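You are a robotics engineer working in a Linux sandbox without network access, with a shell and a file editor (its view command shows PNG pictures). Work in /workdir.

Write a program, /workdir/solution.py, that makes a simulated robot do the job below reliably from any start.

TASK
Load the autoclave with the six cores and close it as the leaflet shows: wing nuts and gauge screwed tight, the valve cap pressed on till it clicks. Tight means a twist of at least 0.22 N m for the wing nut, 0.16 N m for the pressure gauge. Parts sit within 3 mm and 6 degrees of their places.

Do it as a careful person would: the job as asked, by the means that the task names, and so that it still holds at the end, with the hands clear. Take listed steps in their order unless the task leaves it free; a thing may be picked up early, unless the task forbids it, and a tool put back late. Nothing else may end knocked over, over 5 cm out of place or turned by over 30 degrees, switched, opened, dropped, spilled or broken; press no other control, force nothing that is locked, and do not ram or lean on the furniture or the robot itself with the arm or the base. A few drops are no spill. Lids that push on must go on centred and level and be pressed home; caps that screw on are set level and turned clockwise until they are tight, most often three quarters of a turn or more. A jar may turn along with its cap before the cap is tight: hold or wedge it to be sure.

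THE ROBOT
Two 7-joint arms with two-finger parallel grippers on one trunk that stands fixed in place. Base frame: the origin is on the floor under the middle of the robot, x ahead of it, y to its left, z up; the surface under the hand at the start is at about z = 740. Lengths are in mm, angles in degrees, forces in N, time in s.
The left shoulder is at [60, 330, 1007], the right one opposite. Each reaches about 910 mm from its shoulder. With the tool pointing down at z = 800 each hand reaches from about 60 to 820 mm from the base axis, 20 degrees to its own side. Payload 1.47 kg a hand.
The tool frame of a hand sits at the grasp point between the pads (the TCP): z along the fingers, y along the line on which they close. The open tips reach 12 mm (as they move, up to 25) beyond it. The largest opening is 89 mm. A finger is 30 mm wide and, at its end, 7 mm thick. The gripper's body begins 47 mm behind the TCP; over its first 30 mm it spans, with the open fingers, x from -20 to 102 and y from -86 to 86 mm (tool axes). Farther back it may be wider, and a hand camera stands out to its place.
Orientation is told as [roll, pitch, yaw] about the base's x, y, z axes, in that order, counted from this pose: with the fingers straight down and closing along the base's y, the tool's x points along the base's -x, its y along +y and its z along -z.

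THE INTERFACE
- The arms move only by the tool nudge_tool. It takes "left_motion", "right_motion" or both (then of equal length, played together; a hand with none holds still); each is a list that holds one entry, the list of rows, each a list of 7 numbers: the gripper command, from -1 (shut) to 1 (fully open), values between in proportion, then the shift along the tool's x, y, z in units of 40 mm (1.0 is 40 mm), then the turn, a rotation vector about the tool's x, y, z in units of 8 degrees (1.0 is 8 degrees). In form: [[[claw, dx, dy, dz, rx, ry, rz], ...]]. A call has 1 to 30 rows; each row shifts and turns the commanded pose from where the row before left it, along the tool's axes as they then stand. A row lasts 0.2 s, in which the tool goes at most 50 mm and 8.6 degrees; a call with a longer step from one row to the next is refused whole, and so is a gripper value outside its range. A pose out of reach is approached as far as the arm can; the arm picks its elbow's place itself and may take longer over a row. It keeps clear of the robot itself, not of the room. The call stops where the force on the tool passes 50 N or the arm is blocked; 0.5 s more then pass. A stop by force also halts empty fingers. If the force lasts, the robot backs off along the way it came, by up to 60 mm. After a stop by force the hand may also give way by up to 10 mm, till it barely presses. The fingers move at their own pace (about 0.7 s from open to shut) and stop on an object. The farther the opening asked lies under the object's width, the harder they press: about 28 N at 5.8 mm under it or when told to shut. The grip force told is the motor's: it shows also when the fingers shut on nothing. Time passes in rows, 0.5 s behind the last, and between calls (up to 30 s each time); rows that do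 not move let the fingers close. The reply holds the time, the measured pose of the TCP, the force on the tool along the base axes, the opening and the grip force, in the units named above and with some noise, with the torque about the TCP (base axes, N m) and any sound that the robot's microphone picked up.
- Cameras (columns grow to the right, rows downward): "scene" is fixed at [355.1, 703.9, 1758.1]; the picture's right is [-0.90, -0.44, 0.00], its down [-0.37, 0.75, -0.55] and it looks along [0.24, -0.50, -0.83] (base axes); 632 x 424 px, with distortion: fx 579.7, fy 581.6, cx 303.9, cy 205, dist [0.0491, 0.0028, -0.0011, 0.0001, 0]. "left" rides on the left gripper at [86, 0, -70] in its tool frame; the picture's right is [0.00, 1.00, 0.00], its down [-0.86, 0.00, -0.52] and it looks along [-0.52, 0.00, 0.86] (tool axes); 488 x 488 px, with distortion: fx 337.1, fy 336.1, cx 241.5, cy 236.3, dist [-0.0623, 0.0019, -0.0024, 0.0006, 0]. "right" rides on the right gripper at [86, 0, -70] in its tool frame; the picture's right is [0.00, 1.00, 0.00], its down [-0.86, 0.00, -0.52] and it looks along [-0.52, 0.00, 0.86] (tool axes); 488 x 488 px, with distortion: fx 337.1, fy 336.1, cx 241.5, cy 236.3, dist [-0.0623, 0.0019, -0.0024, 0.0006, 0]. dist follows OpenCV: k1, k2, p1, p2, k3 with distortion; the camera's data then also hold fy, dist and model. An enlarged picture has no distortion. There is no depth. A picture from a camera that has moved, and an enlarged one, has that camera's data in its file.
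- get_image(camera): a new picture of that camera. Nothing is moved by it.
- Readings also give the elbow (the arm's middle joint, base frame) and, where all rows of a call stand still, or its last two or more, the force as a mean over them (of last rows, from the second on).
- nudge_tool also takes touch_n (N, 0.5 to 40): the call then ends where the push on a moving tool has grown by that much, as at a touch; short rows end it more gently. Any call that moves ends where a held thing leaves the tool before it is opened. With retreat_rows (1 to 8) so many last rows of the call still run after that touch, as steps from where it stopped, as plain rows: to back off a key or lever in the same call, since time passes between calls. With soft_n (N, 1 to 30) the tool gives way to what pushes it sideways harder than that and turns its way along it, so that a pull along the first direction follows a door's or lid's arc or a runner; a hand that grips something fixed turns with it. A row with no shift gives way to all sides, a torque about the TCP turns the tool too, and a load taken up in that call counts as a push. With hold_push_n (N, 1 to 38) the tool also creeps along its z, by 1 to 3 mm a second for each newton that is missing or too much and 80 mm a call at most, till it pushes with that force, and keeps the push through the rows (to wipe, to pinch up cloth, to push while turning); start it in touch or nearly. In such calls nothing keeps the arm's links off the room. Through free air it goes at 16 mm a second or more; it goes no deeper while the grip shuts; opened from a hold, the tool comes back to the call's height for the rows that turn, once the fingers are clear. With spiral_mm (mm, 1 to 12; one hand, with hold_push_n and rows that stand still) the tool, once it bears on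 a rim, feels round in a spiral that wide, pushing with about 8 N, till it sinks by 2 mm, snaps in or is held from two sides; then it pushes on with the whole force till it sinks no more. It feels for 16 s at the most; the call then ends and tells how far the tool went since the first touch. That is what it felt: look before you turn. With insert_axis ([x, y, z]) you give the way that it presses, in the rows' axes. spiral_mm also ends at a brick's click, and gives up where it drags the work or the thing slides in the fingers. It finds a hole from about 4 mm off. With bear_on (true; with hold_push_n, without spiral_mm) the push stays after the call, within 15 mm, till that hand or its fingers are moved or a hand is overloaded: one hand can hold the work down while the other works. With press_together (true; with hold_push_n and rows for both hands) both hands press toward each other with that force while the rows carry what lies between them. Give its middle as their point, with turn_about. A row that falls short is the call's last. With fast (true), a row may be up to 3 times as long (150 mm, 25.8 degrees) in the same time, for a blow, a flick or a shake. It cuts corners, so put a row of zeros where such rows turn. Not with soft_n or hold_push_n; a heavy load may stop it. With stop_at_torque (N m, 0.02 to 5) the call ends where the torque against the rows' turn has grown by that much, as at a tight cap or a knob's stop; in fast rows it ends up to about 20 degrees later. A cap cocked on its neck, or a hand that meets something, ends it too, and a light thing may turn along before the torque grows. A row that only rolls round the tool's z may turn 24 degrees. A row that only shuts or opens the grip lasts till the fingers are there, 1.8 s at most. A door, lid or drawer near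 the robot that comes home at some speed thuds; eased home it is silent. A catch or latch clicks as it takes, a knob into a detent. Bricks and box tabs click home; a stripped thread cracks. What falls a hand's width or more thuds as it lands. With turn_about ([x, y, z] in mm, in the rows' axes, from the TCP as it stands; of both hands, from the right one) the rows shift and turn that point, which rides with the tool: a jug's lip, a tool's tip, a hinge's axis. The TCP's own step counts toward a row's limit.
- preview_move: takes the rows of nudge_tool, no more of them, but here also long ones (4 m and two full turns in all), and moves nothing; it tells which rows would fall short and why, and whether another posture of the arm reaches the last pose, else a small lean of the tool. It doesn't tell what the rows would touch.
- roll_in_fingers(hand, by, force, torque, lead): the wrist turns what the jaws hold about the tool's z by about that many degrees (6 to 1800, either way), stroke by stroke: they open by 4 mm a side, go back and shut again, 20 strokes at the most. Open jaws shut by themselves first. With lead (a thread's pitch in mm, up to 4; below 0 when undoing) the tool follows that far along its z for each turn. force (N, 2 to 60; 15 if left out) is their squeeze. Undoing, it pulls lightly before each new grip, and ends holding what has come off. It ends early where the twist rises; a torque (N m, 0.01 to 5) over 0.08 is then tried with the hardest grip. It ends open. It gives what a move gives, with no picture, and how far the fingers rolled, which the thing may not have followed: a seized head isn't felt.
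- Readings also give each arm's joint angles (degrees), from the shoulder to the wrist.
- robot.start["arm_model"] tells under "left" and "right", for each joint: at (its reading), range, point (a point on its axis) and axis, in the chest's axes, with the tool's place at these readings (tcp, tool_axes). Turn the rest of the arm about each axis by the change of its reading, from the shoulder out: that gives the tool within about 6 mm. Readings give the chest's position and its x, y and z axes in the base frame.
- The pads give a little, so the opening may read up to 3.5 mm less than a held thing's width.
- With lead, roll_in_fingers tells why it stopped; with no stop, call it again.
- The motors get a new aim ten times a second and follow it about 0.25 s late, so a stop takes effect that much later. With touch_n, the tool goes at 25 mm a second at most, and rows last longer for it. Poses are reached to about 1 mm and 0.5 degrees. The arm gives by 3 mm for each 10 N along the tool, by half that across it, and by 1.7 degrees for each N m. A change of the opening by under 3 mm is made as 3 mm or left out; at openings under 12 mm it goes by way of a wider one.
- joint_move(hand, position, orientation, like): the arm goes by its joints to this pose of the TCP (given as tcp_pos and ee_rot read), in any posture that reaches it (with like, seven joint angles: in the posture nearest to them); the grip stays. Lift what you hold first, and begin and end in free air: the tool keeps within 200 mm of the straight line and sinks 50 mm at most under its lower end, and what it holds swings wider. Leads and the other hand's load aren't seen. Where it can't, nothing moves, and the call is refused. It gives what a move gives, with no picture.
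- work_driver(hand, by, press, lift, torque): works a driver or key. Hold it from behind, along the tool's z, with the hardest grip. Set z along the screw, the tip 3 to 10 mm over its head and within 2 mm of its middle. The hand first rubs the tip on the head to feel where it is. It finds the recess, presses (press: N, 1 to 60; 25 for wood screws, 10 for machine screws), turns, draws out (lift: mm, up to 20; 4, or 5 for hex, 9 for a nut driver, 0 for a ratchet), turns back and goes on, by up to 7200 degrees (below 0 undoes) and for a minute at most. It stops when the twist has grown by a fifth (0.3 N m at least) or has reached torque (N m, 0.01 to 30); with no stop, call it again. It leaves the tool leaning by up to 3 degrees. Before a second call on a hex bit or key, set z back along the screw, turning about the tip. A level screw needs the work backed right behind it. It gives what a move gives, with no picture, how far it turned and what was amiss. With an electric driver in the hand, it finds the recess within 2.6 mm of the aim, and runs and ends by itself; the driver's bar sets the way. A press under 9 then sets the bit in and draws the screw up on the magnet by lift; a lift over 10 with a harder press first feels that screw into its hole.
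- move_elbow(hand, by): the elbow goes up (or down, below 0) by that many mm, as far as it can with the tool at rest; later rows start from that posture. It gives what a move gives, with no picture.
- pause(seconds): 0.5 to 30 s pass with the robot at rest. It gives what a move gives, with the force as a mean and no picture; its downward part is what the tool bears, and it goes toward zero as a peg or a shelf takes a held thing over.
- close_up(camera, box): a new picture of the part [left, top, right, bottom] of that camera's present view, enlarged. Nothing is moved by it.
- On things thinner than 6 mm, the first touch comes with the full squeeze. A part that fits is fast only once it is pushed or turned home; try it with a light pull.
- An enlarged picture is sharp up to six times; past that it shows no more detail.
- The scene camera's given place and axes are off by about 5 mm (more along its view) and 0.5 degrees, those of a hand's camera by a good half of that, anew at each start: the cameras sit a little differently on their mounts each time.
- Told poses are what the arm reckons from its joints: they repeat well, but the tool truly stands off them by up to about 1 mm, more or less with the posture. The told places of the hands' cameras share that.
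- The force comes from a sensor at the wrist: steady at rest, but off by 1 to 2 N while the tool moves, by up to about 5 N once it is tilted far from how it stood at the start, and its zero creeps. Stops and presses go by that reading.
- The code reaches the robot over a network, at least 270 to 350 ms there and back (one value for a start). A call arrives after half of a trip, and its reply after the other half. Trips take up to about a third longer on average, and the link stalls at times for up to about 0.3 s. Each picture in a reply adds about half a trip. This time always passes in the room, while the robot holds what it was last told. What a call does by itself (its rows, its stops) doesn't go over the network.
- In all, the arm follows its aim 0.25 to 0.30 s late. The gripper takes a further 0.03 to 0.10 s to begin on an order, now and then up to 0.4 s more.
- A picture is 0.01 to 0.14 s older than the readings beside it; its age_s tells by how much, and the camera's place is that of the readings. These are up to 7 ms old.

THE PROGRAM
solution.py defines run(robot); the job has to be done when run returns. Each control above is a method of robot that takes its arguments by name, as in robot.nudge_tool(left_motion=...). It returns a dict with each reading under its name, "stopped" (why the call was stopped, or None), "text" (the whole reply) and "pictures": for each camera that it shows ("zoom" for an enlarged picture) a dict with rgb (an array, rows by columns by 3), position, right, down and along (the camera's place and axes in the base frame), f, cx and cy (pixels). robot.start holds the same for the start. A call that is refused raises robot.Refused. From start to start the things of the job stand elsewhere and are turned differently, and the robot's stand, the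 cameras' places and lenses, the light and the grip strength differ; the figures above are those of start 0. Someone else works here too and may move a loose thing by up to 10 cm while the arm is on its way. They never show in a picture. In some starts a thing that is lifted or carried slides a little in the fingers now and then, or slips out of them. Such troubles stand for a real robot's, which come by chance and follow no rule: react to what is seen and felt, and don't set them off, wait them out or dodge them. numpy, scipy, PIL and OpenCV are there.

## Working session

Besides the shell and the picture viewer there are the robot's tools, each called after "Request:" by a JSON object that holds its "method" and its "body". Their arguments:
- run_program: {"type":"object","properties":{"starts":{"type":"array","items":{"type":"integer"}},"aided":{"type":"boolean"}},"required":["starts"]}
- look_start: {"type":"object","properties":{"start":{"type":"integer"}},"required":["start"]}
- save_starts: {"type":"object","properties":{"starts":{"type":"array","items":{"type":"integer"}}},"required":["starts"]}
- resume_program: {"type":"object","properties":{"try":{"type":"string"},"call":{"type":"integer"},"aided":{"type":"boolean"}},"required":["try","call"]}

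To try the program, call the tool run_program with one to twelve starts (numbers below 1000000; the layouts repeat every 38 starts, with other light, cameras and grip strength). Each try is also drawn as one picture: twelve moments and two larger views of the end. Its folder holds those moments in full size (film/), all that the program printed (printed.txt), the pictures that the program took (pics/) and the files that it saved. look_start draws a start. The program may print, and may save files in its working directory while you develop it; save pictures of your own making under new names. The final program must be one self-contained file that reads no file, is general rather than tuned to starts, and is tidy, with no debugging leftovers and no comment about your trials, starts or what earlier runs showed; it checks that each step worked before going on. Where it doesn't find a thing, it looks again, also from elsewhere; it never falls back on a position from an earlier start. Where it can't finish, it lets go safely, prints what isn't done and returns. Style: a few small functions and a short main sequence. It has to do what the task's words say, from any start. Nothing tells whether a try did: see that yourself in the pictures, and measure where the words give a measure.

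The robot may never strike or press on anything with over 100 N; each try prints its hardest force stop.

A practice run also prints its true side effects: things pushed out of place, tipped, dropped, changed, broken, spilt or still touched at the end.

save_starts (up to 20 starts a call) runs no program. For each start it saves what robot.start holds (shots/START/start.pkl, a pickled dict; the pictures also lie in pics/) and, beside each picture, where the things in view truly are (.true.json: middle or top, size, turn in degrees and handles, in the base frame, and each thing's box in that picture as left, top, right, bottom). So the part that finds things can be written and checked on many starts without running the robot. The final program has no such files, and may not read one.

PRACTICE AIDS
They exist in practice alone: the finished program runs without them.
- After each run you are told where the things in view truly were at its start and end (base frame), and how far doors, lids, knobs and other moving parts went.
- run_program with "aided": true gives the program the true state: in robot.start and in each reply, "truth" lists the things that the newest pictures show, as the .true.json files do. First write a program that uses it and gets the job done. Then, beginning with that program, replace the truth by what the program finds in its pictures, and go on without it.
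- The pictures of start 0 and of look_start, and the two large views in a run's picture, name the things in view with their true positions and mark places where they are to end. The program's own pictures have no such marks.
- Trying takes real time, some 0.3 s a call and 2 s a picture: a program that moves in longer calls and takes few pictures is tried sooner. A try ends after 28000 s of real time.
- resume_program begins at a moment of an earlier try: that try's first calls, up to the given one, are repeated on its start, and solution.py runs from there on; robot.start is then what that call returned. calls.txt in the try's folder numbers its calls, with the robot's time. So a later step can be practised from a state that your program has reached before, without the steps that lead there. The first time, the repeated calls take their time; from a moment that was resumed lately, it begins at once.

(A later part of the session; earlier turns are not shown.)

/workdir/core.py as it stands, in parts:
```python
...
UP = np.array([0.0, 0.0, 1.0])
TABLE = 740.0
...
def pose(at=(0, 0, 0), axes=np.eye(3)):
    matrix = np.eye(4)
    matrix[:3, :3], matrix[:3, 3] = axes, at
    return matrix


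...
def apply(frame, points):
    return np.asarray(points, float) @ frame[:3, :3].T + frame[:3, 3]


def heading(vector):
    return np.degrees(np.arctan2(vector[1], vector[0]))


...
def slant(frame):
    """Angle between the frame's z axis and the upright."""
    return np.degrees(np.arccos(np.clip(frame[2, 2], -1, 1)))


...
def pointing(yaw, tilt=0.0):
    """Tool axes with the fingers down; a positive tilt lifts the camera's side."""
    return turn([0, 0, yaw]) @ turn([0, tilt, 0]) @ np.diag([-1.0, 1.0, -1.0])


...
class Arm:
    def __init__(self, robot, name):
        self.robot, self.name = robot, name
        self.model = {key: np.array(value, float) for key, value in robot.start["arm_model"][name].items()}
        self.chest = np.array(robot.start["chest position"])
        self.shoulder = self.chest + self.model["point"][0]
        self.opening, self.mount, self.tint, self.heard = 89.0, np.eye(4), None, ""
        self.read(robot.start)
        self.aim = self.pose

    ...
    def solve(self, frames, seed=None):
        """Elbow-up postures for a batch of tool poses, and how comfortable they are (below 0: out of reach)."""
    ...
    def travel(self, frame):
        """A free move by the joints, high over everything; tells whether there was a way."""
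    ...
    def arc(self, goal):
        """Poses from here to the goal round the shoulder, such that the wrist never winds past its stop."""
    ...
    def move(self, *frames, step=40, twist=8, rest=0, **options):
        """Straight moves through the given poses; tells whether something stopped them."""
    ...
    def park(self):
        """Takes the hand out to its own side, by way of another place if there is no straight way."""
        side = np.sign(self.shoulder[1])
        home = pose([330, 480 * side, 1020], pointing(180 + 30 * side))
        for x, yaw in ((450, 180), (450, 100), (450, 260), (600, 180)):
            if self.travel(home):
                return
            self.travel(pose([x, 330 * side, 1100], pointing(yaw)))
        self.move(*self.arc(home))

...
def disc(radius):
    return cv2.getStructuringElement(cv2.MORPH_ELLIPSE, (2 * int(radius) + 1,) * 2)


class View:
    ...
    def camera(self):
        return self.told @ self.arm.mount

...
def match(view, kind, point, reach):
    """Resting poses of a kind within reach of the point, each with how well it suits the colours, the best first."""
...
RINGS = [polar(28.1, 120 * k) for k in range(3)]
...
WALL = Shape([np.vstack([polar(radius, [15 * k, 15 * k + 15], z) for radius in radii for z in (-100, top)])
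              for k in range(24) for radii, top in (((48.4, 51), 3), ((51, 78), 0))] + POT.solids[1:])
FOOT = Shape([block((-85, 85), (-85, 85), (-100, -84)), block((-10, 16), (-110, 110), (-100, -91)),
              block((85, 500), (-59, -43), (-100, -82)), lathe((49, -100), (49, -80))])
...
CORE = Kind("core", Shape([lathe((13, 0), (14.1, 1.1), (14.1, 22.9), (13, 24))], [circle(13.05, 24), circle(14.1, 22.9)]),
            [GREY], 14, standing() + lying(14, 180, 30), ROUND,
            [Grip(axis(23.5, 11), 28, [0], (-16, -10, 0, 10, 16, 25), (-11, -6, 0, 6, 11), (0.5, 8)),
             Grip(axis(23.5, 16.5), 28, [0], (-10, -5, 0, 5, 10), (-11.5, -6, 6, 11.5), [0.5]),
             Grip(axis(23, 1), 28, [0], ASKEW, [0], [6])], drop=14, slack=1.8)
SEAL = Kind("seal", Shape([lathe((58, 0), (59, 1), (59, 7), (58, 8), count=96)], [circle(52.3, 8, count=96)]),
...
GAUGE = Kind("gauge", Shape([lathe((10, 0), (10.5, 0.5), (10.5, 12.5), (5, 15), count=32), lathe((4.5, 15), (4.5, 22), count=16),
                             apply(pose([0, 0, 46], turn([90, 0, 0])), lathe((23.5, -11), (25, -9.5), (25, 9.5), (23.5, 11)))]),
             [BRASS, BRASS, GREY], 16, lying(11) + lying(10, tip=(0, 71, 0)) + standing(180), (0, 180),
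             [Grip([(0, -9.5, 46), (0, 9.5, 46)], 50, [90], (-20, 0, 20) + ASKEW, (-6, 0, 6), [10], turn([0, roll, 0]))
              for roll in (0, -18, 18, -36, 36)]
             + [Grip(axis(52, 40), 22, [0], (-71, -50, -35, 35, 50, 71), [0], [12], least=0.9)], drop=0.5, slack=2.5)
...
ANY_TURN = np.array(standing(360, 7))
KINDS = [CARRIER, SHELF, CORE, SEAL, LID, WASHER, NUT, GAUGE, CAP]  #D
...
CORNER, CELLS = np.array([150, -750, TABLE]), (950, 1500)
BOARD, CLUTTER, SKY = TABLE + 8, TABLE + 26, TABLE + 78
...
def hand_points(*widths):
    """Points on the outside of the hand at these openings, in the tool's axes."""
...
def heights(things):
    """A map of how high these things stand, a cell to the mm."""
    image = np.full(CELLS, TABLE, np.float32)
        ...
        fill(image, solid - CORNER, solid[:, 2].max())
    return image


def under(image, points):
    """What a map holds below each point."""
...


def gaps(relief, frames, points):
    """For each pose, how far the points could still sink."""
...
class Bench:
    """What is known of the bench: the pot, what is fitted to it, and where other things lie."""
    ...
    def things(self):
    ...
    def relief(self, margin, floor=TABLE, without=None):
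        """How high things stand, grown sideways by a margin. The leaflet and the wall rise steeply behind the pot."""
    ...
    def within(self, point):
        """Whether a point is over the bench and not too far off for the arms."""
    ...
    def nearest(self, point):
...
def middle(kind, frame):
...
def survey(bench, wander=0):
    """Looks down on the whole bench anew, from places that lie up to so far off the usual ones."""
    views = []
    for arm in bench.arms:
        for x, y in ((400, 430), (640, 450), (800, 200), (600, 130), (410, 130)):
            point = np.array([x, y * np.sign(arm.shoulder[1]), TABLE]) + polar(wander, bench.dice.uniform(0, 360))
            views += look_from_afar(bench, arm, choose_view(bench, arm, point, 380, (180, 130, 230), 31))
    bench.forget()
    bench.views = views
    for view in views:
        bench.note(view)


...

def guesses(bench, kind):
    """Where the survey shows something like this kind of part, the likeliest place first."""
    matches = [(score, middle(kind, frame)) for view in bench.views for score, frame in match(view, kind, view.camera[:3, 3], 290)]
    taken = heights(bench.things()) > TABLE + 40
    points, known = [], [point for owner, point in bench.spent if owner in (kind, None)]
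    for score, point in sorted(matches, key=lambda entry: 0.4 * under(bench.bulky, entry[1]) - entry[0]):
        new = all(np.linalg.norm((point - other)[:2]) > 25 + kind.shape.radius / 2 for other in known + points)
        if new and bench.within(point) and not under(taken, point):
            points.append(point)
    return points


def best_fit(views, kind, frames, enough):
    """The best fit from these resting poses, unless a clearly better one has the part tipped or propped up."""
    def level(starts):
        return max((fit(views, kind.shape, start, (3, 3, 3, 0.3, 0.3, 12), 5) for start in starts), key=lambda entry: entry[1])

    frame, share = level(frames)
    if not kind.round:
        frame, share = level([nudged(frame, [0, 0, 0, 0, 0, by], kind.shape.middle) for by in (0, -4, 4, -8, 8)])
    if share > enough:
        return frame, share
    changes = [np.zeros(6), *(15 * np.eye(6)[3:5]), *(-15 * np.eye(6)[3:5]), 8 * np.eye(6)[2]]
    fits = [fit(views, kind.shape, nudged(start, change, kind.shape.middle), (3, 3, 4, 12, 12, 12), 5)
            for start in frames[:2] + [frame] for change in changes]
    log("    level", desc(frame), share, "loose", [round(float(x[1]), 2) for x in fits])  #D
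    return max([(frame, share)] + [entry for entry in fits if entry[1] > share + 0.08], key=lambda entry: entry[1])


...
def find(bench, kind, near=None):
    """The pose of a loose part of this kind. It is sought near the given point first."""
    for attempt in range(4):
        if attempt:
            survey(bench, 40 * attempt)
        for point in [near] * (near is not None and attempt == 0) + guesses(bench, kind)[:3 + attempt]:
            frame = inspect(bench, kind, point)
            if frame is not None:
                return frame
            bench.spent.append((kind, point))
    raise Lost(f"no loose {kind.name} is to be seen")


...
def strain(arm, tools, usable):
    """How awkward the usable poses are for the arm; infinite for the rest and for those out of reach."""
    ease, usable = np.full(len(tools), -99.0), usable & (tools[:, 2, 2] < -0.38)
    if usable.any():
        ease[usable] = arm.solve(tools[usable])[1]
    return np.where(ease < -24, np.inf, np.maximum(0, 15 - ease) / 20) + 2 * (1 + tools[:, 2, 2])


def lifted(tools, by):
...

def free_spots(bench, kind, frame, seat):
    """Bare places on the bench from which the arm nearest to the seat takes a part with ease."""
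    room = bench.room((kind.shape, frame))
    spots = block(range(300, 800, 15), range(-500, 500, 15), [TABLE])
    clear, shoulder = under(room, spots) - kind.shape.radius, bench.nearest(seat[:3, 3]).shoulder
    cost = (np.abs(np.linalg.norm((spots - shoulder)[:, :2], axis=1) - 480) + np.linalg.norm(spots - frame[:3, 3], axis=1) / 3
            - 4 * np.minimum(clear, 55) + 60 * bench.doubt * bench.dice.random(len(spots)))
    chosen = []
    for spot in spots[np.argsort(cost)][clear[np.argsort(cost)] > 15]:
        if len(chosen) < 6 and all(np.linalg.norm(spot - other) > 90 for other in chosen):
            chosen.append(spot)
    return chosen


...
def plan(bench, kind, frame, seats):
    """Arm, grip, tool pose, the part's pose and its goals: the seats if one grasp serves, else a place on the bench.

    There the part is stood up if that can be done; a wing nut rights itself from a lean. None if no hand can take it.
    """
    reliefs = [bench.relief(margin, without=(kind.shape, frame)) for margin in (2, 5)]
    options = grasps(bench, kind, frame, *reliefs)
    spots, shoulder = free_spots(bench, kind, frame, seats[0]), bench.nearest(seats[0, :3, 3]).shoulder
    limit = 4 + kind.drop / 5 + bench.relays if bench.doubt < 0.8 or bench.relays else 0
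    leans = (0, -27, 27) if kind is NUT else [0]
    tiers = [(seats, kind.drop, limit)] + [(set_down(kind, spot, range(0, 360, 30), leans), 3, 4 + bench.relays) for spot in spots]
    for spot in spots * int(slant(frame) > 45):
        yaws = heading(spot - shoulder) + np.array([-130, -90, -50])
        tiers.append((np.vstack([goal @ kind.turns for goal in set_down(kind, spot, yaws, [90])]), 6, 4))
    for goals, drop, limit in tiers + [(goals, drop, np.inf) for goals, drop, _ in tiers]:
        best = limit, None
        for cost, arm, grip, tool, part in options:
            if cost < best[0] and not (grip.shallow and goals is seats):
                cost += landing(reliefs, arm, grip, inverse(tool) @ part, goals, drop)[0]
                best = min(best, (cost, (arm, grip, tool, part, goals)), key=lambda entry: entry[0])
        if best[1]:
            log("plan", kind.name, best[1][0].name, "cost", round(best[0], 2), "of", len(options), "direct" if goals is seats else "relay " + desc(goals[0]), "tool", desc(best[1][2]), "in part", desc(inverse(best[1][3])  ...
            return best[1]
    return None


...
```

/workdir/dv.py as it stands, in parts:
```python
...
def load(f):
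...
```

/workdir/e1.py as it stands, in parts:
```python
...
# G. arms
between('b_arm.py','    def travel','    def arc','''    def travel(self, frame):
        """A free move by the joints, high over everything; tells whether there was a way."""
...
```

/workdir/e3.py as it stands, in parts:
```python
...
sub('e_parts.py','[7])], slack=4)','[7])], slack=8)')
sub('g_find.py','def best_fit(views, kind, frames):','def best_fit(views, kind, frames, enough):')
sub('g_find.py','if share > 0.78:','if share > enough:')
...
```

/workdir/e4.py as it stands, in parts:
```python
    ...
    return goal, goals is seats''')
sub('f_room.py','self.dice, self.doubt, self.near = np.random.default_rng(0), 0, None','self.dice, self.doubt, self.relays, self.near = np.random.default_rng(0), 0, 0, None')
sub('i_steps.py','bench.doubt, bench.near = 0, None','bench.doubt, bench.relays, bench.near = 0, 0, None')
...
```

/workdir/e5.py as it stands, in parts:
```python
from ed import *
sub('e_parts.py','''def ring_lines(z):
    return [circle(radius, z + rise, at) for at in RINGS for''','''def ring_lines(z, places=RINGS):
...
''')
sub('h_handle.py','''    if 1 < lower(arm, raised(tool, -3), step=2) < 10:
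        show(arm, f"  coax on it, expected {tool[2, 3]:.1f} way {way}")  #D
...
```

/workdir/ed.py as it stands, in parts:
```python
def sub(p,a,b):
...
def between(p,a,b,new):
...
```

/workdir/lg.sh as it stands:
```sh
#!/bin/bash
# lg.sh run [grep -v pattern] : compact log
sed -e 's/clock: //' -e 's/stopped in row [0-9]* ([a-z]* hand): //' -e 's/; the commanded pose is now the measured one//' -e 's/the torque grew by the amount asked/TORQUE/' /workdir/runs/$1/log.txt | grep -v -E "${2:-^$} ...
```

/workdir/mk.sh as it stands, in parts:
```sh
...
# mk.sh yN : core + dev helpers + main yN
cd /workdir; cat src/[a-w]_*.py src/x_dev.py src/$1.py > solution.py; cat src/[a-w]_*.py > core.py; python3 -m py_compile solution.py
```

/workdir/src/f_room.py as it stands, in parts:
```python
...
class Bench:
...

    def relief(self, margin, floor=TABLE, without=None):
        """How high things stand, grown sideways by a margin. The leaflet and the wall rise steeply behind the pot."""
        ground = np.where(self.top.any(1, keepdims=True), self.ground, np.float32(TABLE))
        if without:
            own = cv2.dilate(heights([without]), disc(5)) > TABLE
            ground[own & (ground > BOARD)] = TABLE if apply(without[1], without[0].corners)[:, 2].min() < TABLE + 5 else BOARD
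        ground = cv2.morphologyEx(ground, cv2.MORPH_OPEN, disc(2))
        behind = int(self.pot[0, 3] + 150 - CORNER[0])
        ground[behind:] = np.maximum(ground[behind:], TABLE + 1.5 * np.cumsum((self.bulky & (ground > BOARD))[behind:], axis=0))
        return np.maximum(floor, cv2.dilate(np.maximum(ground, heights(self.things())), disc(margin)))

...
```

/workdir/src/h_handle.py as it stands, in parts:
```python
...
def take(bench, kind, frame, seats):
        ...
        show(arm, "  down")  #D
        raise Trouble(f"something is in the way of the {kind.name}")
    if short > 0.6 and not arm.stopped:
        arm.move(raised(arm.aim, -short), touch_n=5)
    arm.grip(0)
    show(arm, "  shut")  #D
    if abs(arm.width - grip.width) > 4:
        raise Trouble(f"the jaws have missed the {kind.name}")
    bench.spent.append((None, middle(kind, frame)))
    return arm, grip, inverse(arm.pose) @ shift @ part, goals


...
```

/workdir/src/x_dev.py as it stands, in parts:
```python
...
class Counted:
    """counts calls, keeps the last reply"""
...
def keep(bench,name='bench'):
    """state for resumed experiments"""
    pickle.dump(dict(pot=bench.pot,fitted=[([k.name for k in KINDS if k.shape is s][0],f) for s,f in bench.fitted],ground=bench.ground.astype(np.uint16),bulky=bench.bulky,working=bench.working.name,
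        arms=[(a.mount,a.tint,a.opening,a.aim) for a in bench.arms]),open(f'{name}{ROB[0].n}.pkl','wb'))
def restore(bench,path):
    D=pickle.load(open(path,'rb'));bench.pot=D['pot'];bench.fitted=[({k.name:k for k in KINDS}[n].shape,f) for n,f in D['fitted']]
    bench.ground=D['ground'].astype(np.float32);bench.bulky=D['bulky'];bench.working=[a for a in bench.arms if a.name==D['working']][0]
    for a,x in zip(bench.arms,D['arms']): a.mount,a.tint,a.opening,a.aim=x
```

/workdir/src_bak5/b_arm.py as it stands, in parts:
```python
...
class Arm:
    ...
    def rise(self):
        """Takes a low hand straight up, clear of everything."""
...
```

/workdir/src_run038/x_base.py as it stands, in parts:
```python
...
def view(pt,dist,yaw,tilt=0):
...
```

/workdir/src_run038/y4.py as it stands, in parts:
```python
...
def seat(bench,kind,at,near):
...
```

View /workdir/v/a.png

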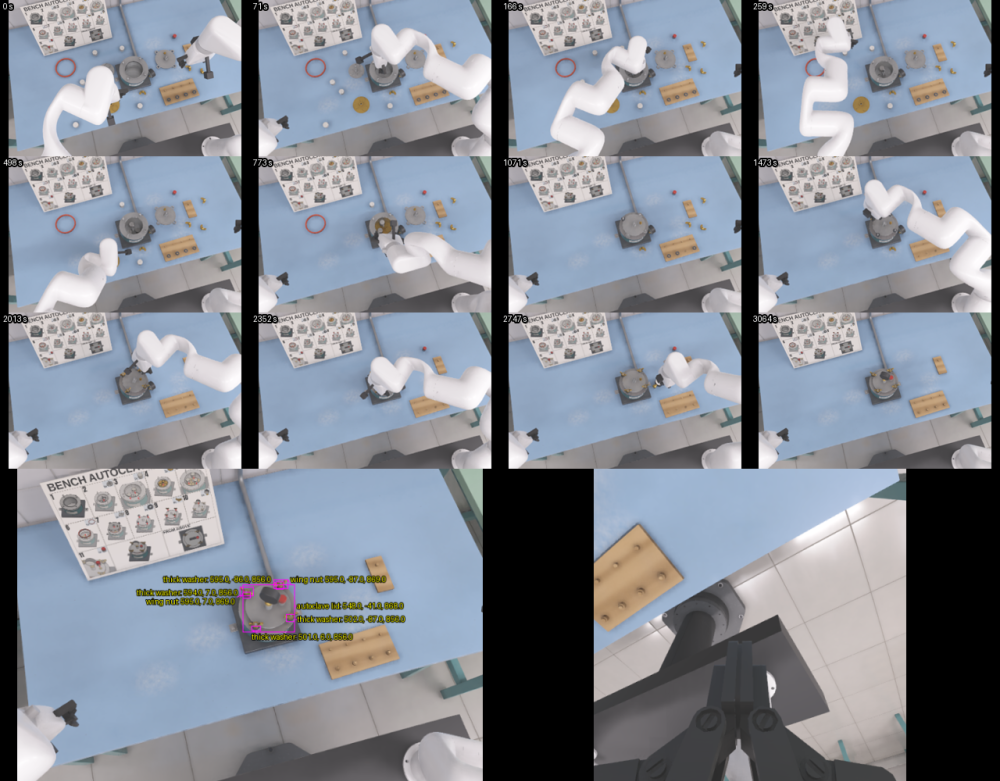

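```bash
cd /workdir && cp solution.py v/solution_run040.py; ./lg.sh 040_start2 ' off|steer|level|miss' 700 | awk '($1>=966 && $1<=1003)' | grep -E "plan|BLOCKED|fit|ELBOW|UNW"| cut -c1-520; echo; ./lg.sh 040_start2 ' off|steer|level|miss' 200 | grep -E "TROUBLE|relay|!!|drag" | awk '$1<900' | cut -c1-150;  echo; ./lg.sh 040_start7 ' off|steer|level|miss' 260 | awk '($1>=1232 && $1<=1330) || $1>1386' | sed -E -e 's/(left|right) \[([^]]*)\] err \[[^]]*\]/\2/' | cut -c1-130 | grep -v -E "pot |empty|stroke 180"
```

```text
 970 ELBOW [-21.1 -37.5  50.7 158.9   0.8  62.1 116.3] [ 12.9 -25.3  15.7 158.1 -20.7  65.7 135.5] [-0.65  0.76 -0.87] None
 973   fit [305.8 -345.3 748.8 sl90.3@148 hx-122.1] 0.8
 973 plan wing nut left cost 1.18 of 158 direct tool [288.2 -334.2 768.8 sl134.7@-32 hx-32.1] in part [0.0 -20.1 20.8 sl135.0@90 hx-90.0]
 977 BLOCKED [ 45.9  39.3  33.7  97.  -85.4  44.6 101.9] left [326.3 -302.6 859.5 sl136.5@-29 hx-29.7] err [0. 0. 0.] w 49.6 F [-1.  -1.1  0.8] T [ 0.14 -0.02  0.18] 1827.1 left hand out of reach, approached as far as the arm can: row 1 (row 1: the arm would meet the other arm; short by 43.0 mm and 3.0 degrees)
 985 ELBOW [-78.9  55.3 102.  137.  -46.1  30.2 -33.9] [-110.6   16.5  131.5  137.7   40.3   27.7  -96.4] [ 0.65 -0.41 -1.94] None
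 985 UNWIND [-110.6   16.5  131.5  137.7   40.3   27.7  -96.4] (array([[  17.47,  -10.08,    0.23,  135.56,   57.2 ,   36.9 , -107.55]]), array([29.8]))
 996 ELBOW [-36.  -49.1  69.9 153.4  18.1  62.2  98.6] [  3.2 -21.1  30.  153.5 -18.5  62.1 130.4] [-0.26  0.15 -0.07] None
 999   fit [305.7 -345.5 748.7 sl90.3@148 hx-122.0] 0.82
 999 plan wing nut left cost 1.25 of 156 direct tool [290.4 -335.9 769.4 sl144.7@-32 hx-32.0] in part [-0.0 -20.8 18.0 sl125.0@90 hx-90.0]
1003 BLOCKED [ 52.9  42.   29.4  88.8 -67.4  44.1  86.9] left [294.5 -331.8 857.8 sl145.2@-32 hx-31.8] err [0. 0. 0.] w 49.6 F [-1.2 -1.1  0.8] T [ 0.15 -0.06  0.15] 1889.2 left hand out of reach, approached as far as the arm can: row 1 (row 1: the arm would meet the other arm; short by 6.0 mm and 0.0 degrees)

 165 plan core left cost -0.0 of 84 relay [510.0 490.0 740.0 sl0.0@0 hx0.0] tool [432.5 495.1 773.5 sl180.0@0 hx24.8] in part [11.0 0.0 33.6 sl180.0@0
 191 plan core left cost -0.0 of 84 relay [510.0 490.0 740.0 sl0.0@0 hx0.0] tool [500.2 484.8 773.7 sl180.0@0 hx29.7] in part [11.0 0.0 33.6 sl180.0@0
 217 plan core left cost -0.0 of 84 relay [510.0 490.0 740.0 sl0.0@0 hx0.0] tool [499.9 487.0 773.7 sl180.0@0 hx29.0] in part [11.0 0.0 33.6 sl180.0@0
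 243 plan core left cost -0.0 of 84 relay [510.0 490.0 740.0 sl0.0@0 hx0.0] tool [501.1 486.1 773.4 sl180.0@0 hx28.3] in part [11.0 0.0 33.6 sl180.0@0
 269 plan core left cost -0.0 of 84 relay [510.0 490.0 740.0 sl0.0@0 hx0.0] tool [500.1 485.6 773.6 sl180.0@0 hx28.6] in part [11.0 0.0 33.6 sl180.0@0
 293 plan core left cost -0.0 of 84 relay [510.0 490.0 740.0 sl0.0@0 hx0.0] tool [500.8 484.7 773.5 sl180.0@0 hx29.3] in part [11.0 0.0 33.6 sl180.0@0
 318 plan core left cost -0.0 of 84 relay [510.0 490.0 740.0 sl0.0@0 hx0.0] tool [501.0 486.1 773.7 sl180.0@0 hx28.8] in part [11.0 0.0 33.6 sl180.0@0
 338 TROUBLE the core does not go into its place
 366    !! heard: thud
 366    !! the held thing left the tool
 367 TROUBLE the hand's move was cut short
 624 plan core left cost 3.87 of 19 relay [330.0 85.0 740.0 sl0.0@0 hx0.0] tool [330.1 384.0 772.7 sl120.4@-136 hx-104.1] in part [-18.9 2.5 27.5 sl14

1232     twist 0.38 [-0.16 -0.07  0.4 ] 4.8
1232   stroke 26 z 19.00 594.9 -87.5 900.1 sl179.6@80 hx93.9 w 4.8 F [-0.32  0.54 -0.54] T [-0.16 -0.07  0.4 ] 2564.7
1232   screwed wing nut True [46.6 -46.5 19.0 sl0.0@0 hx-86.8] to go 0
1233 RECHECK
1240     creep 595.3 6.8 899.0 sl179.9@135 hx44.8 w 4.5 F [-0.5  0.6 -0.6] T [-0.06 -0.11  0.15] 2577.7 TORQUE
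1241     twist 0.39 [-0.05 -0.08  0.29] 4.8
1242     twist 0.39 [-0.02 -0.15  0.43] 4.8
1242   stroke 1 z 19.00 595.3 6.8 899.0 sl179.9@134 hx43.7 w 4.8 F [-0.06  0.59 -0.36] T [-0.02 -0.15  0.43] 2580.7
1242   screwed wing nut True [46.6 46.7 19.0 sl0.0@0 hx-137.1] to go 0
1246 inspect gauge [ 572.29 -346.6   775.5 ] score 0.38 [442.3 -430.6 740.0 sl0.0@0 hx75.0]
1249 inspect gauge [ 442.29 -430.6   775.5 ] score 0.51 [316.3 -554.6 740.0 sl0.0@0 hx90.0]
1252   fit [316.7 -545.2 744.1 sl14.6@-109 hx91.1] 0.34
1257 inspect gauge [600.78  27.83 775.5 ] nothing
1260 inspect gauge [404.94 352.85 775.5 ] score 0.35 [306.9 356.8 740.0 sl0.0@0 hx120.0]
1263 inspect gauge [306.94 356.85 775.5 ] nothing
1298 inspect gauge [ 549.11 -306.53  775.5 ] score 0.39 [422.1 -405.5 740.0 sl0.0@0 hx75.0]
1299 ELBOW [-41.6   1.5  56.3 137.5 -51.2  37.5 102.3] [-41.6   1.5  56.3 137.5 -51.2  37.5 102.3] [ 0.25  0.38 -0.37] None
1302 inspect gauge [ 422.11 -405.53  775.5 ] nothing
1305 inspect gauge [ 549.11 -350.53  775.5 ] score 0.38 [422.1 -434.5 740.0 sl0.0@0 hx75.0]
1306 ELBOW [-45.3   1.1  54.5 137.7 -50.5  36.8 101.5] [-45.3   1.1  54.5 137.7 -50.5  36.8 101.5] [ 0.26 -0.11  0.13] None
1309 inspect gauge [ 422.11 -434.53  775.5 ] nothing
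1312 inspect gauge [ 450.1  -722.47  775.5 ] nothing
1315 inspect gauge [ 399.81 -109.06  775.5 ] score 0.45 [526.8 -149.1 740.0 sl0.0@0 hx135.0]
1316 ELBOW [ -4.7 -24.8  54.2 155.9 -18.1  27.4  81.6] [ 19.2 -16.7  28.6 154.3 -38.7  32.9  96.5] [-0.    0.18  0.63] None
1319 inspect gauge [ 526.81 -149.06  775.5 ] score 0.47 [519.8 -137.1 740.0 sl0.0@0 hx15.0]
1320 ELBOW [103.4 -33.8 -94.2 138.9 -12.6  25.  -56. ] [ 112.3  -10.8 -101.3  137.3   35.1   29.7  -90.8] [ 0.22  0.4  -0.47] None
1320 UNWIND [ 112.3  -10.8 -101.3  137.3   35.1   29.7  -90.8] (array([[   9.46,    2.63,    0.42,  135.56,   49.72,   36.5 , -100
1325   fit [521.1 -138.8 739.6 sl0.6@75 hx19.7] 0.84
1325 drag gauge 0.88 right [521.3 -138.4 834.6 sl180.0@0 hx-80.0] [-10.42 -59.09   0.  ]
1329   on it 522.4 -138.3 834.5 sl179.6@10 hx-80.3 w 0.0 F [0.  0.4 0.4] T [-0.09 -0.03 -0.01] 2743.0 TOUCH
1330   dragged 511.2 -196.8 826.0 sl179.6@10 hx-80.3 w 0.0 F [-0.3  0.7 -0.6] T [-0.12 -0.05  0.  ] 2747.1
1330 TROUBLE the gauge lies where no hand can take it
1393   stroke 110 z 44.04 547.4 -39.7 947.4 sl179.9@-150 hx-59.7 w 22.1 F [-0.5  3.3 -1. ] T [-0.05  0.23  0.03] 2874.2
1411   stroke 10 z 40.25 548.0 -41.3 943.2 sl179.8@111 hx110.6 w 22.1 F [-0.2 -0.2 -0.8] T [-0.08 -0.04 -0.01] 2926.1
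1414     crept 135 [-0.1   0.    0.02] 22.1
1415     crept 110 [-0.11 -0.02  0.23] 22.1
1416     creep 547.5 -40.9 943.0 sl179.9@50 hx49.8 w 22.1 F [-0.5  1.  -0.8] T [-0.1   0.    0.11] 2946.9 TORQUE
1417     twist 0.33 [-0.13 -0.01  0.48] 22.1
1417   stroke 62 z 40.00 547.5 -40.9 943.0 sl179.9@50 hx49.8 w 22.1 F [-0.04  0.24 -0.75] T [-0.13 -0.01  0.48] 2948.4
1417   screwed gauge True [-0.5 -0.4 40.0 sl0.0@0 hx48.8] to go 0
1421 inspect valve cap [ 720.9  -349.86  753.  ] score 0.89 [719.9 -349.9 740.0 sl0.0@0 hx0.0]
1424   fit [719.9 -350.2 740.8 sl0.3@125 hx2.7] 0.77
1424 plan valve cap right cost 0.42 of 53 direct tool [728.5 -344.6 774.8 sl170.0@-147 hx32.7] in part [-10.3 0.0 34.0 sl170.0@-0 
1427   hover [719.1 -350.5 740.4 sl0.8@35 hx3.2] 0.87
1432   shut 727.2 -345.9 774.3 sl170.1@-147 hx32.7 w 22.1 F [ 0.26  0.72 -0.48] T [-0.13  0.06 -0.01] 2982.9
1436     firm [-2.7 -0.1 34.9 sl170.0@177 hx178.7] 0.84 slid [-3.7 -0.1 35.6 sl170.5@176 hx-179.9] 0.86
1436   in hand [-3.2 -0.4 34.9 sl170.1@180 hx179.9] -> [-2.7 -0.1 34.9 sl170.0@177 hx179.9] 0.84
1441   set: rise -3.0 gap 11.6 part [547.1 -76.3 871.8 sl0.2@71 hx125.8] goal [548.4 -76.4 860.2 sl0.1@175 hx126.0] 552.5 -83.1 90
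1444     firm [-2.9 0.1 35.0 sl170.1@176 hx178.4] 0.83 slid [-4.0 -0.0 35.7 sl170.6@175 hx-179.8] 0.88
1444   in hand [-2.7 -0.1 34.9 sl170.0@177 hx179.9] -> [-2.9 0.1 35.0 sl170.1@176 hx179.9] 0.83
1447   set: rise -3.0 gap 13.4 part [550.0 -75.8 874.1 sl0.6@-146 hx125.9] goal [548.2 -76.1 860.7 sl0.1@177 hx125.9] 555.3 -82.9 
1450     firm [-3.0 -0.0 35.0 sl170.1@178 hx179.5] 0.85 slid [-4.2 -0.1 35.8 sl170.6@177 hx-179.2] 0.89
1450   in hand [-2.9 0.1 35.0 sl170.1@176 hx179.9] -> [-3.0 -0.0 35.0 sl170.1@178 hx179.9] 0.85
1453   set: rise -3.0 gap 0.7 part [546.9 -76.4 861.4 sl0.3@41 hx125.8] goal [548.1 -75.9 860.6 sl0.1@180 hx125.9] 552.5 -83.5 895
1465   check valve cap [-1.1 -36.4 21.5 sl0.1@-162 hx-0.0] seat [0.0 -36.0 20.5 sl0.0@0 hx0.0] 0.9
1469    !! heard: snap
1470   press 547.2 -83.4 911.7 sl179.9@-92 hx88.3 w 0.0 F [-0.12  1.13  2.21] T [-0.02  0.02 -0.01] 3051.6
1471   press 547.3 -83.3 911.7 sl179.9@-92 hx88.3 w 0.0 F [-2.7  -1.05  6.01] T [-0.03  0.1   0.03] 3053.3
1472   press 547.3 -83.4 911.7 sl179.9@-2 hx88.3 w 0.0 F [-3.25 -0.38  8.57] T [-0.06  0.09  0.02] 3055.0
1473   press 547.3 -83.4 911.6 sl179.9@-2 hx88.3 w 0.0 F [-4.78 -1.09 11.74] T [-0.05  0.15  0.02] 3056.7
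1474   press 547.3 -83.4 911.6 sl179.9@43 hx88.4 w 0.0 F [-6.3  -1.81 14.93] T [-0.04  0.19  0.05] 3058.4
```

```bash
cd /workdir && ./lg.sh 040_start2 ' off|steer|level|miss' 230 | awk '($1>=100 && $1<=470)' | grep -E "plan|check|set:|TROUBLE|tray" | sed -e 's/ part \[.*//' -e 's/seat \[[^]]*\]//' | awk '!($1>170 && $1<330)' | cut -c1-200; ls runs/040_start2/bench*
```

```text
 110   check carrier [0.4 0.4 -80.1 sl0.2@153 hx-0.1]  0.93
 117 plan core left cost 3.99 of 148 direct tool [389.2 325.9 781.4 sl170.0@101 hx101.3] in
 137   set: rise 12.5 gap 6.5
 159   check core [27.7 0.8 -75.7 sl0.0@40 hx-0.1]  0.65
 159   tray [0.4 0.4 -80.0 sl0.0@0 hx-0.1] -> [0.3 0.4 -80.0 sl0.1@123 hx-0.1] 0.93 core in tray [27.4   0.43  4.26]
 165 plan core left cost -0.0 of 84 relay [510.0 490.0 740.0 sl0.0@0 hx0.0] tool [432.5 495.1 773.5 sl180.0@0 hx24.8] in
 334   set: rise -3.0 gap -0.3
 338 TROUBLE the core does not go into its place
 349   check core [-14.0 24.5 -85.5 sl0.1@129 hx0.7]  0.54
 356 plan core left cost 5.63 of 84 direct tool [495.0 491.3 781.6 sl170.0@-1 hx-1.1] in
 367 TROUBLE the hand's move was cut short
 379   check core [-14.0 24.5 -85.3 sl0.2@130 hx1.6]  0.54
 391 plan core right cost 4.83 of 152 direct tool [368.0 -24.0 781.7 sl170.0@19 hx19.0] in
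 408   set: rise 11.9 gap 7.0
 420   check core [-14.0 25.4 -75.9 sl0.1@-116 hx1.2]  0.84
 420   tray [0.3 0.4 -80.0 sl0.1@123 hx-0.1] -> [0.4 0.5 -80.0 sl0.0@176 hx-0.2] 0.8 core in tray [-14.55  24.78   4.12]
 428 plan core left cost 4.55 of 94 direct tool [448.4 383.5 781.6 sl170.0@33 hx32.9] in
 446   set: rise 10.8 gap 5.0
 458   check core [-13.7 -24.3 -75.8 sl0.1@143 hx-1.5]  0.93
 458   tray [0.4 0.5 -80.0 sl0.0@176 hx-0.2] -> [0.2 0.5 -80.0 sl0.0@137 hx-0.2] 0.78 core in tray [-13.82 -24.81   4.2 ]
 464 plan shelf left cost 0.3 of 96 direct tool [355.9 168.5 778.8 sl180.0@0 hx-117.4] in
runs/040_start2/bench110.pkl
runs/040_start2/bench159.pkl
runs/040_start2/bench420.pkl
runs/040_start2/bench458.pkl
runs/040_start2/bench492.pkl
runs/040_start2/bench525.pkl
runs/040_start2/bench560.pkl
runs/040_start2/bench676.pkl
runs/040_start2/bench708.pkl
runs/040_start2/bench757.pkl
runs/040_start2/bench813.pkl
runs/040_start2/bench857.pkl
runs/040_start2/bench898.pkl
runs/040_start2/bench966.pkl
```

```bash
cd /workdir && cat > /tmp/d.py <<'EOF'
import sys,pickle;sys.path.insert(0,'/workdir')
import core
from core import *
core.log=lambda *a:None;core.desc=lambda T:''
class Rb: start=pickle.load(open('shots/0/start.pkl','rb'));Refused=Exception
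b=Bench(Rb);b.ground[:]=TABLE
D=pickle.load(open('runs/040_start2/bench159.pkl','rb'));b.pot=D['pot'];b.fitted=[({k.name:k for k in KINDS}[n].shape,f) for n,f in D['fitted']]
print(b.pot.round(3))
fr=pose([510,490,740]);seats=b.pot@b.fitted[0][1]@pose(RINGS[1]+4*UP)@ANY_TURN
R=[b.relief(m) for m in (2,5)]
for arm in b.arms:
  out=[]
  for g in CORE.grips[:2]:
    for T in g.tools:
        tools=seats@T;hand=hand_points(32);rise=np.maximum(-3,1-gaps(R[0],tools,hand))
        for i in np.flatnonzero(rise<15.5):
            j,e=arm.solve(lifted(tools[[i,i]],np.array([rise[i],110])))
            out.append((round(rise[i],1),round(heading(tools[i,:3,1])-90),round(180-slant(T)),T[:3,3].round(),e.round(),j[1].round()))
  print(arm.name,len(out))
  for o in sorted(out,key=lambda o:o[0])[:8]: print(*o)
EOF
python3 /tmp/d.py
```

```text
[[ 1.00000e+00  5.00000e-03 -1.00000e-03  4.97391e+02]
 [-5.00000e-03  1.00000e+00  0.00000e+00  1.09290e+01]
 [ 1.00000e-03 -0.00000e+00  1.00000e+00  8.39777e+02]
 [ 0.00000e+00  0.00000e+00  0.00000e+00  1.00000e+00]]
left 1
14.9 -66 10 [15.  0. 41.] [-4. -3.] [ 38.  21.  -0.  98.  -5.  71. 153.]
right 1
14.9 -66 10 [15.  0. 41.] [43. 60.] [ 36.  17.   0. 104.  11.  57. -84.]
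```

```bash
cd /workdir && cat > /tmp/e.py <<'EOF'
from ed import *
sub('e_parts.py','drop=14, slack=1.8','drop=15.5, slack=1.8')
sub('b_arm.py','''        self.opening, self.mount''','''        self.side = np.sign(self.shoulder[1])
        self.home = pose([330, 480 * self.side, 1020], pointing(180 + 30 * self.side))
        self.opening, self.mount''')
sub('b_arm.py','''        side = np.sign(self.shoulder[1])
        home = pose([330, 480 * side, 1020], pointing(180 + 30 * side))
''','')
sub('b_arm.py','''            if self.travel(home):''','''            if self.travel(self.home):''')
sub('b_arm.py','''330 * side, 1100], pointing(yaw)))
        self.move(*self.arc(home))''','''330 * self.side, 1100], pointing(yaw)))
        self.move(*self.arc(self.home))''')
sub('g_find.py','''y * np.sign(arm.shoulder[1]), TABLE''','''y * arm.side, TABLE''')
sub('h_handle.py','''    """How awkward the usable poses are for the arm; infinite for the rest and for those out of reach."""
    ease, usable = np.full(len(tools), -99.0), usable & (tools[:, 2, 2] < -0.38)
''','''    """How awkward the usable poses are for the arm; infinite for the rest, and out of reach or by the parked arm."""
    ease, usable = np.full(len(tools), -99.0), usable & (tools[:, 2, 2] < -0.38)
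    for back in (0, 200):
        usable &= np.linalg.norm(tools[:, :2, 3] - back * tools[:, :2, 2] - arm.home[:2, 3] * [1, -1], axis=1) > 270
''')
sub('h_handle.py','''def free_spots(bench, kind, frame, seat):
    """Bare places on the bench from which the arm nearest to the seat takes a part with ease."""''','''def free_spots(bench, kind, frame, shoulder):
    """Bare places on the bench from which the arm with this shoulder takes a part with ease."""''')
sub('h_handle.py','''    clear, shoulder = under(room, spots) - kind.shape.radius, bench.nearest(seat[:3, 3]).shoulder
''','''    clear = under(room, spots) - kind.shape.radius
''')
sub('h_handle.py','''    spots, shoulder = free_spots(bench, kind, frame, seats[0]), bench.nearest(seats[0, :3, 3]).shoulder
''','''    shoulder = bench.nearest(seats[0, :3, 3] * [1, (-1) ** (bench.relays // 2), 1]).shoulder
    spots = free_spots(bench, kind, frame, shoulder)
''')
sub('h_handle.py','''    tiers = [(seats, kind.drop, limit)] + [(set_down''','''    tiers = [(seats, kind.drop * (1 + 0.1 * min(3, bench.relays)), limit)]
    tiers += [(set_down''')
between('g_find.py','def guesses(bench','def best_fit(','''def guesses(bench, kind, count):
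    """Where the survey shows something like this kind of part, the likeliest first; then where it shows anything."""
    matches = [(score, middle(kind, frame)) for view in bench.views for score, frame in match(view, kind, view.camera[:3, 3], 290)]
    matches.sort(key=lambda entry: 0.4 * under(bench.bulky, entry[1]) - entry[0])
    taken = heights(bench.things())
    loose = cv2.morphologyEx(np.uint8((bench.ground > BOARD) & ~bench.bulky & (taken == TABLE)), cv2.MORPH_OPEN, disc(6))
    patches = [CORNER + [row, column, 0] for column, row in cv2.connectedComponentsWithStats(loose)[3][1:]]
    patches.sort(key=lambda point: np.linalg.norm(point - bench.pot[:3, 3]))
    points, known = [], [point for owner, point in bench.spent if owner in (kind, None)]
    for limit, candidates in ((count, [point for _, point in matches]), (2 * count, patches)):
        for point in candidates:
            new = all(np.linalg.norm((point - other)[:2]) > 25 + kind.shape.radius / 2 for other in known + points)
            if new and len(points) < limit and bench.within(point) and under(taken, point) < TABLE + 40:
                points.append(point)
    return points


''')
sub('g_find.py','guesses(bench, kind)[:3 + attempt]','guesses(bench, kind, 3 + attempt)')
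sub('x_dev.py',"bench.bulky=D['bulky'];","bench.bulky=D['bulky'];bench.top=D.get('top',bench.top);")
sub('x_dev.py',"bulky=bench.bulky,","bulky=bench.bulky,top=bench.top,")
EOF
python3 /tmp/e.py; cat > src/y9.py <<'EOF'


whole=run
def run(robot):
    whole(Counted(robot))
EOF
./mk.sh y9; cat > /tmp/d.py <<'EOF'
import sys,pickle;sys.path.insert(0,'/workdir')
import core
from core import *
core.log=lambda *a:None;core.desc=lambda T:''
class Rb: start=pickle.load(open('shots/0/start.pkl','rb'));Refused=Exception
b=Bench(Rb)
for f in ('bench1242','bench1386'):
    D=pickle.load(open(f'runs/040_start7/{f}.pkl','rb'));b.pot=D['pot'];b.fitted=[({k.name:k for k in KINDS}[n].shape,f) for n,f in D['fitted']]
    b.ground=D['ground'].astype(np.float32);b.bulky=D['bulky'];b.top[:]=0;b.top[150:,50:1400]=1
    print(np.round(guesses(b,GAUGE,9))[:,:2].tolist())
EOF
python3 /tmp/d.py; python3 t6.py low 5 1 | cut -c1-150
```

```text
[547.   9.] [396. 460.] 360 l g1 c4.5 t10/10 r12 d6 1s
[647. 109.] [800. 252.] 744 l g1 c4.9 t10/10 r13 d6 1s
[497. -91.] [633.  -8.] 657 l g1 c4.5 t10/10 r12 d6 1s
[647. 109.] [549. 447.] 503 l g1 c4.0 t10/10 r12 d6 1s
[547.   9.] [760. 332.] 700 l g1 c4.0 t10/10 r12 d6 1sTraceback (most recent call last):
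  File "/tmp/d.py", line 8, in <module>
    D=pickle.load(open(f'runs/040_start7/{f}.pkl','rb'));b.pot=D['pot'];b.fitted=[({k.name:k for k in KINDS}[n].shape,f) for n,f in D['fitted']]
                  ~~~~^^^^^^^^^^^^^^^^^^^^^^^^^^^^^^^^^
FileNotFoundError: [Errno 2] No such file or directory: 'runs/040_start7/bench1242.pkl'
```

```bash
cd /workdir && ls runs/040_start7/bench1*; sed -i "s/'bench1242','bench1386'/'bench1233','bench979'/" /tmp/d.py; f=$(ls runs/040_start7/bench12* | head -1 | xargs basename | sed 's/.pkl//'); sed -i "s/bench1233/$f/" /tmp/d.py; python3 /tmp/d.py
```

```text
runs/040_start7/bench108.pkl
runs/040_start7/bench1243.pkl
runs/040_start7/bench1386.pkl
runs/040_start7/bench1465.pkl
runs/040_start7/bench147.pkl
[[725.0, -20.0], [581.0, -237.0], [639.0, -222.0], [353.0, 327.0]]
[[725.0, -20.0], [581.0, -237.0], [639.0, -222.0], [353.0, 327.0]]
```

```bash
cd /workdir && cat > /tmp/m.py <<'EOF'
import sys,pickle;sys.path.insert(0,'/workdir')
from core import *
ims=[]
for f in ('bench108','bench1243'):
    D=pickle.load(open(f'runs/040_start7/{f}.pkl','rb'));g=D['ground']
    im=np.zeros(g.shape+(3,),np.uint8);im[g==740]=(200,150,100);im[g==748]=(60,120,180);im[D['bulky']]=(90,90,90)
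    h=heights([(WALL,D['pot']),(FOOT,D['pot'])])>740;im[h,2]=200
    ims.append(cv2.resize(im[250:520,530:830][::-1,::-1],None,fx=1.6,fy=1.6,interpolation=cv2.INTER_NEAREST))
cv2.imwrite('v/a.png',np.hstack(ims))
EOF
rm -f v/a.png; python3 /tmp/m.py
```

```text
(no output)
```

View /workdir/v/a.png

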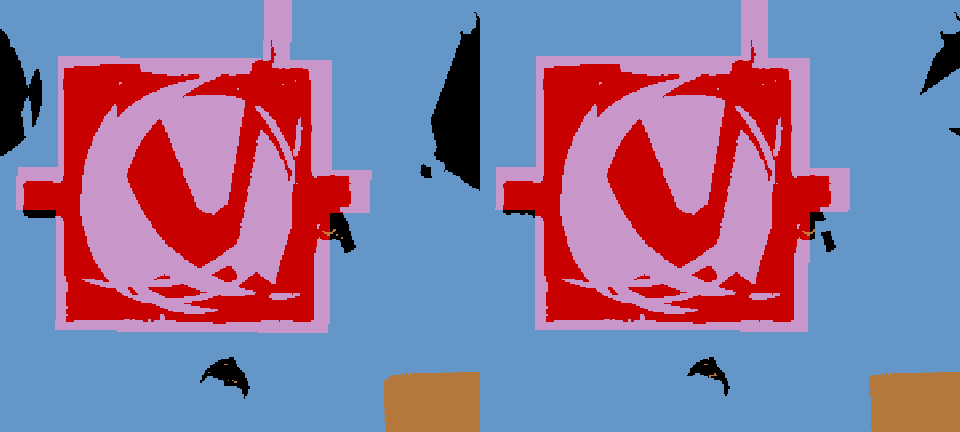

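```bash
cd /workdir && cat > /tmp/e.py <<'EOF'
from ed import *
sub('g_find.py','cv2.MORPH_OPEN, disc(6))','cv2.MORPH_OPEN, disc(2))')
between('f_room.py','    def relief(self','        ground = cv2.morphologyEx(ground, cv2.MORPH_OPEN','''    def cleared(self, shape, frame):
        """The map without this part."""
        own = (cv2.dilate(heights([(shape, frame)]), disc(5)) > TABLE) & (self.ground > BOARD)
        return np.where(own, np.float32(TABLE if apply(frame, shape.corners)[:, 2].min() < TABLE + 5 else BOARD), self.ground)

    def relief(self, margin, floor=TABLE, without=None):
        """How high things stand, grown sideways by a margin. The leaflet and the wall rise steeply behind the pot."""
        ground = np.where(self.top.any(1, keepdims=True), self.cleared(*without) if without else self.ground, np.float32(TABLE))
''')
sub('h_handle.py','''    bench.spent.append((None, middle(kind, frame)))
''','''    bench.spent.append((None, middle(kind, frame)))
    bench.ground = bench.cleared(kind.shape, frame)
''')
EOF
python3 /tmp/e.py; ./mk.sh y9; python3 /tmp/d.py
```

```text
[[534.0, -131.0], [439.0, -63.0], [724.0, -20.0], [583.0, -234.0], [640.0, -223.0], [726.0, -349.0], [694.0, 326.0], [474.0, -428.0], [354.0, 327.0]]
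[[534.0, -131.0], [439.0, -63.0], [724.0, -20.0], [583.0, -234.0], [640.0, -223.0], [726.0, -349.0], [694.0, 326.0], [474.0, -428.0], [354.0, 327.0]]
```

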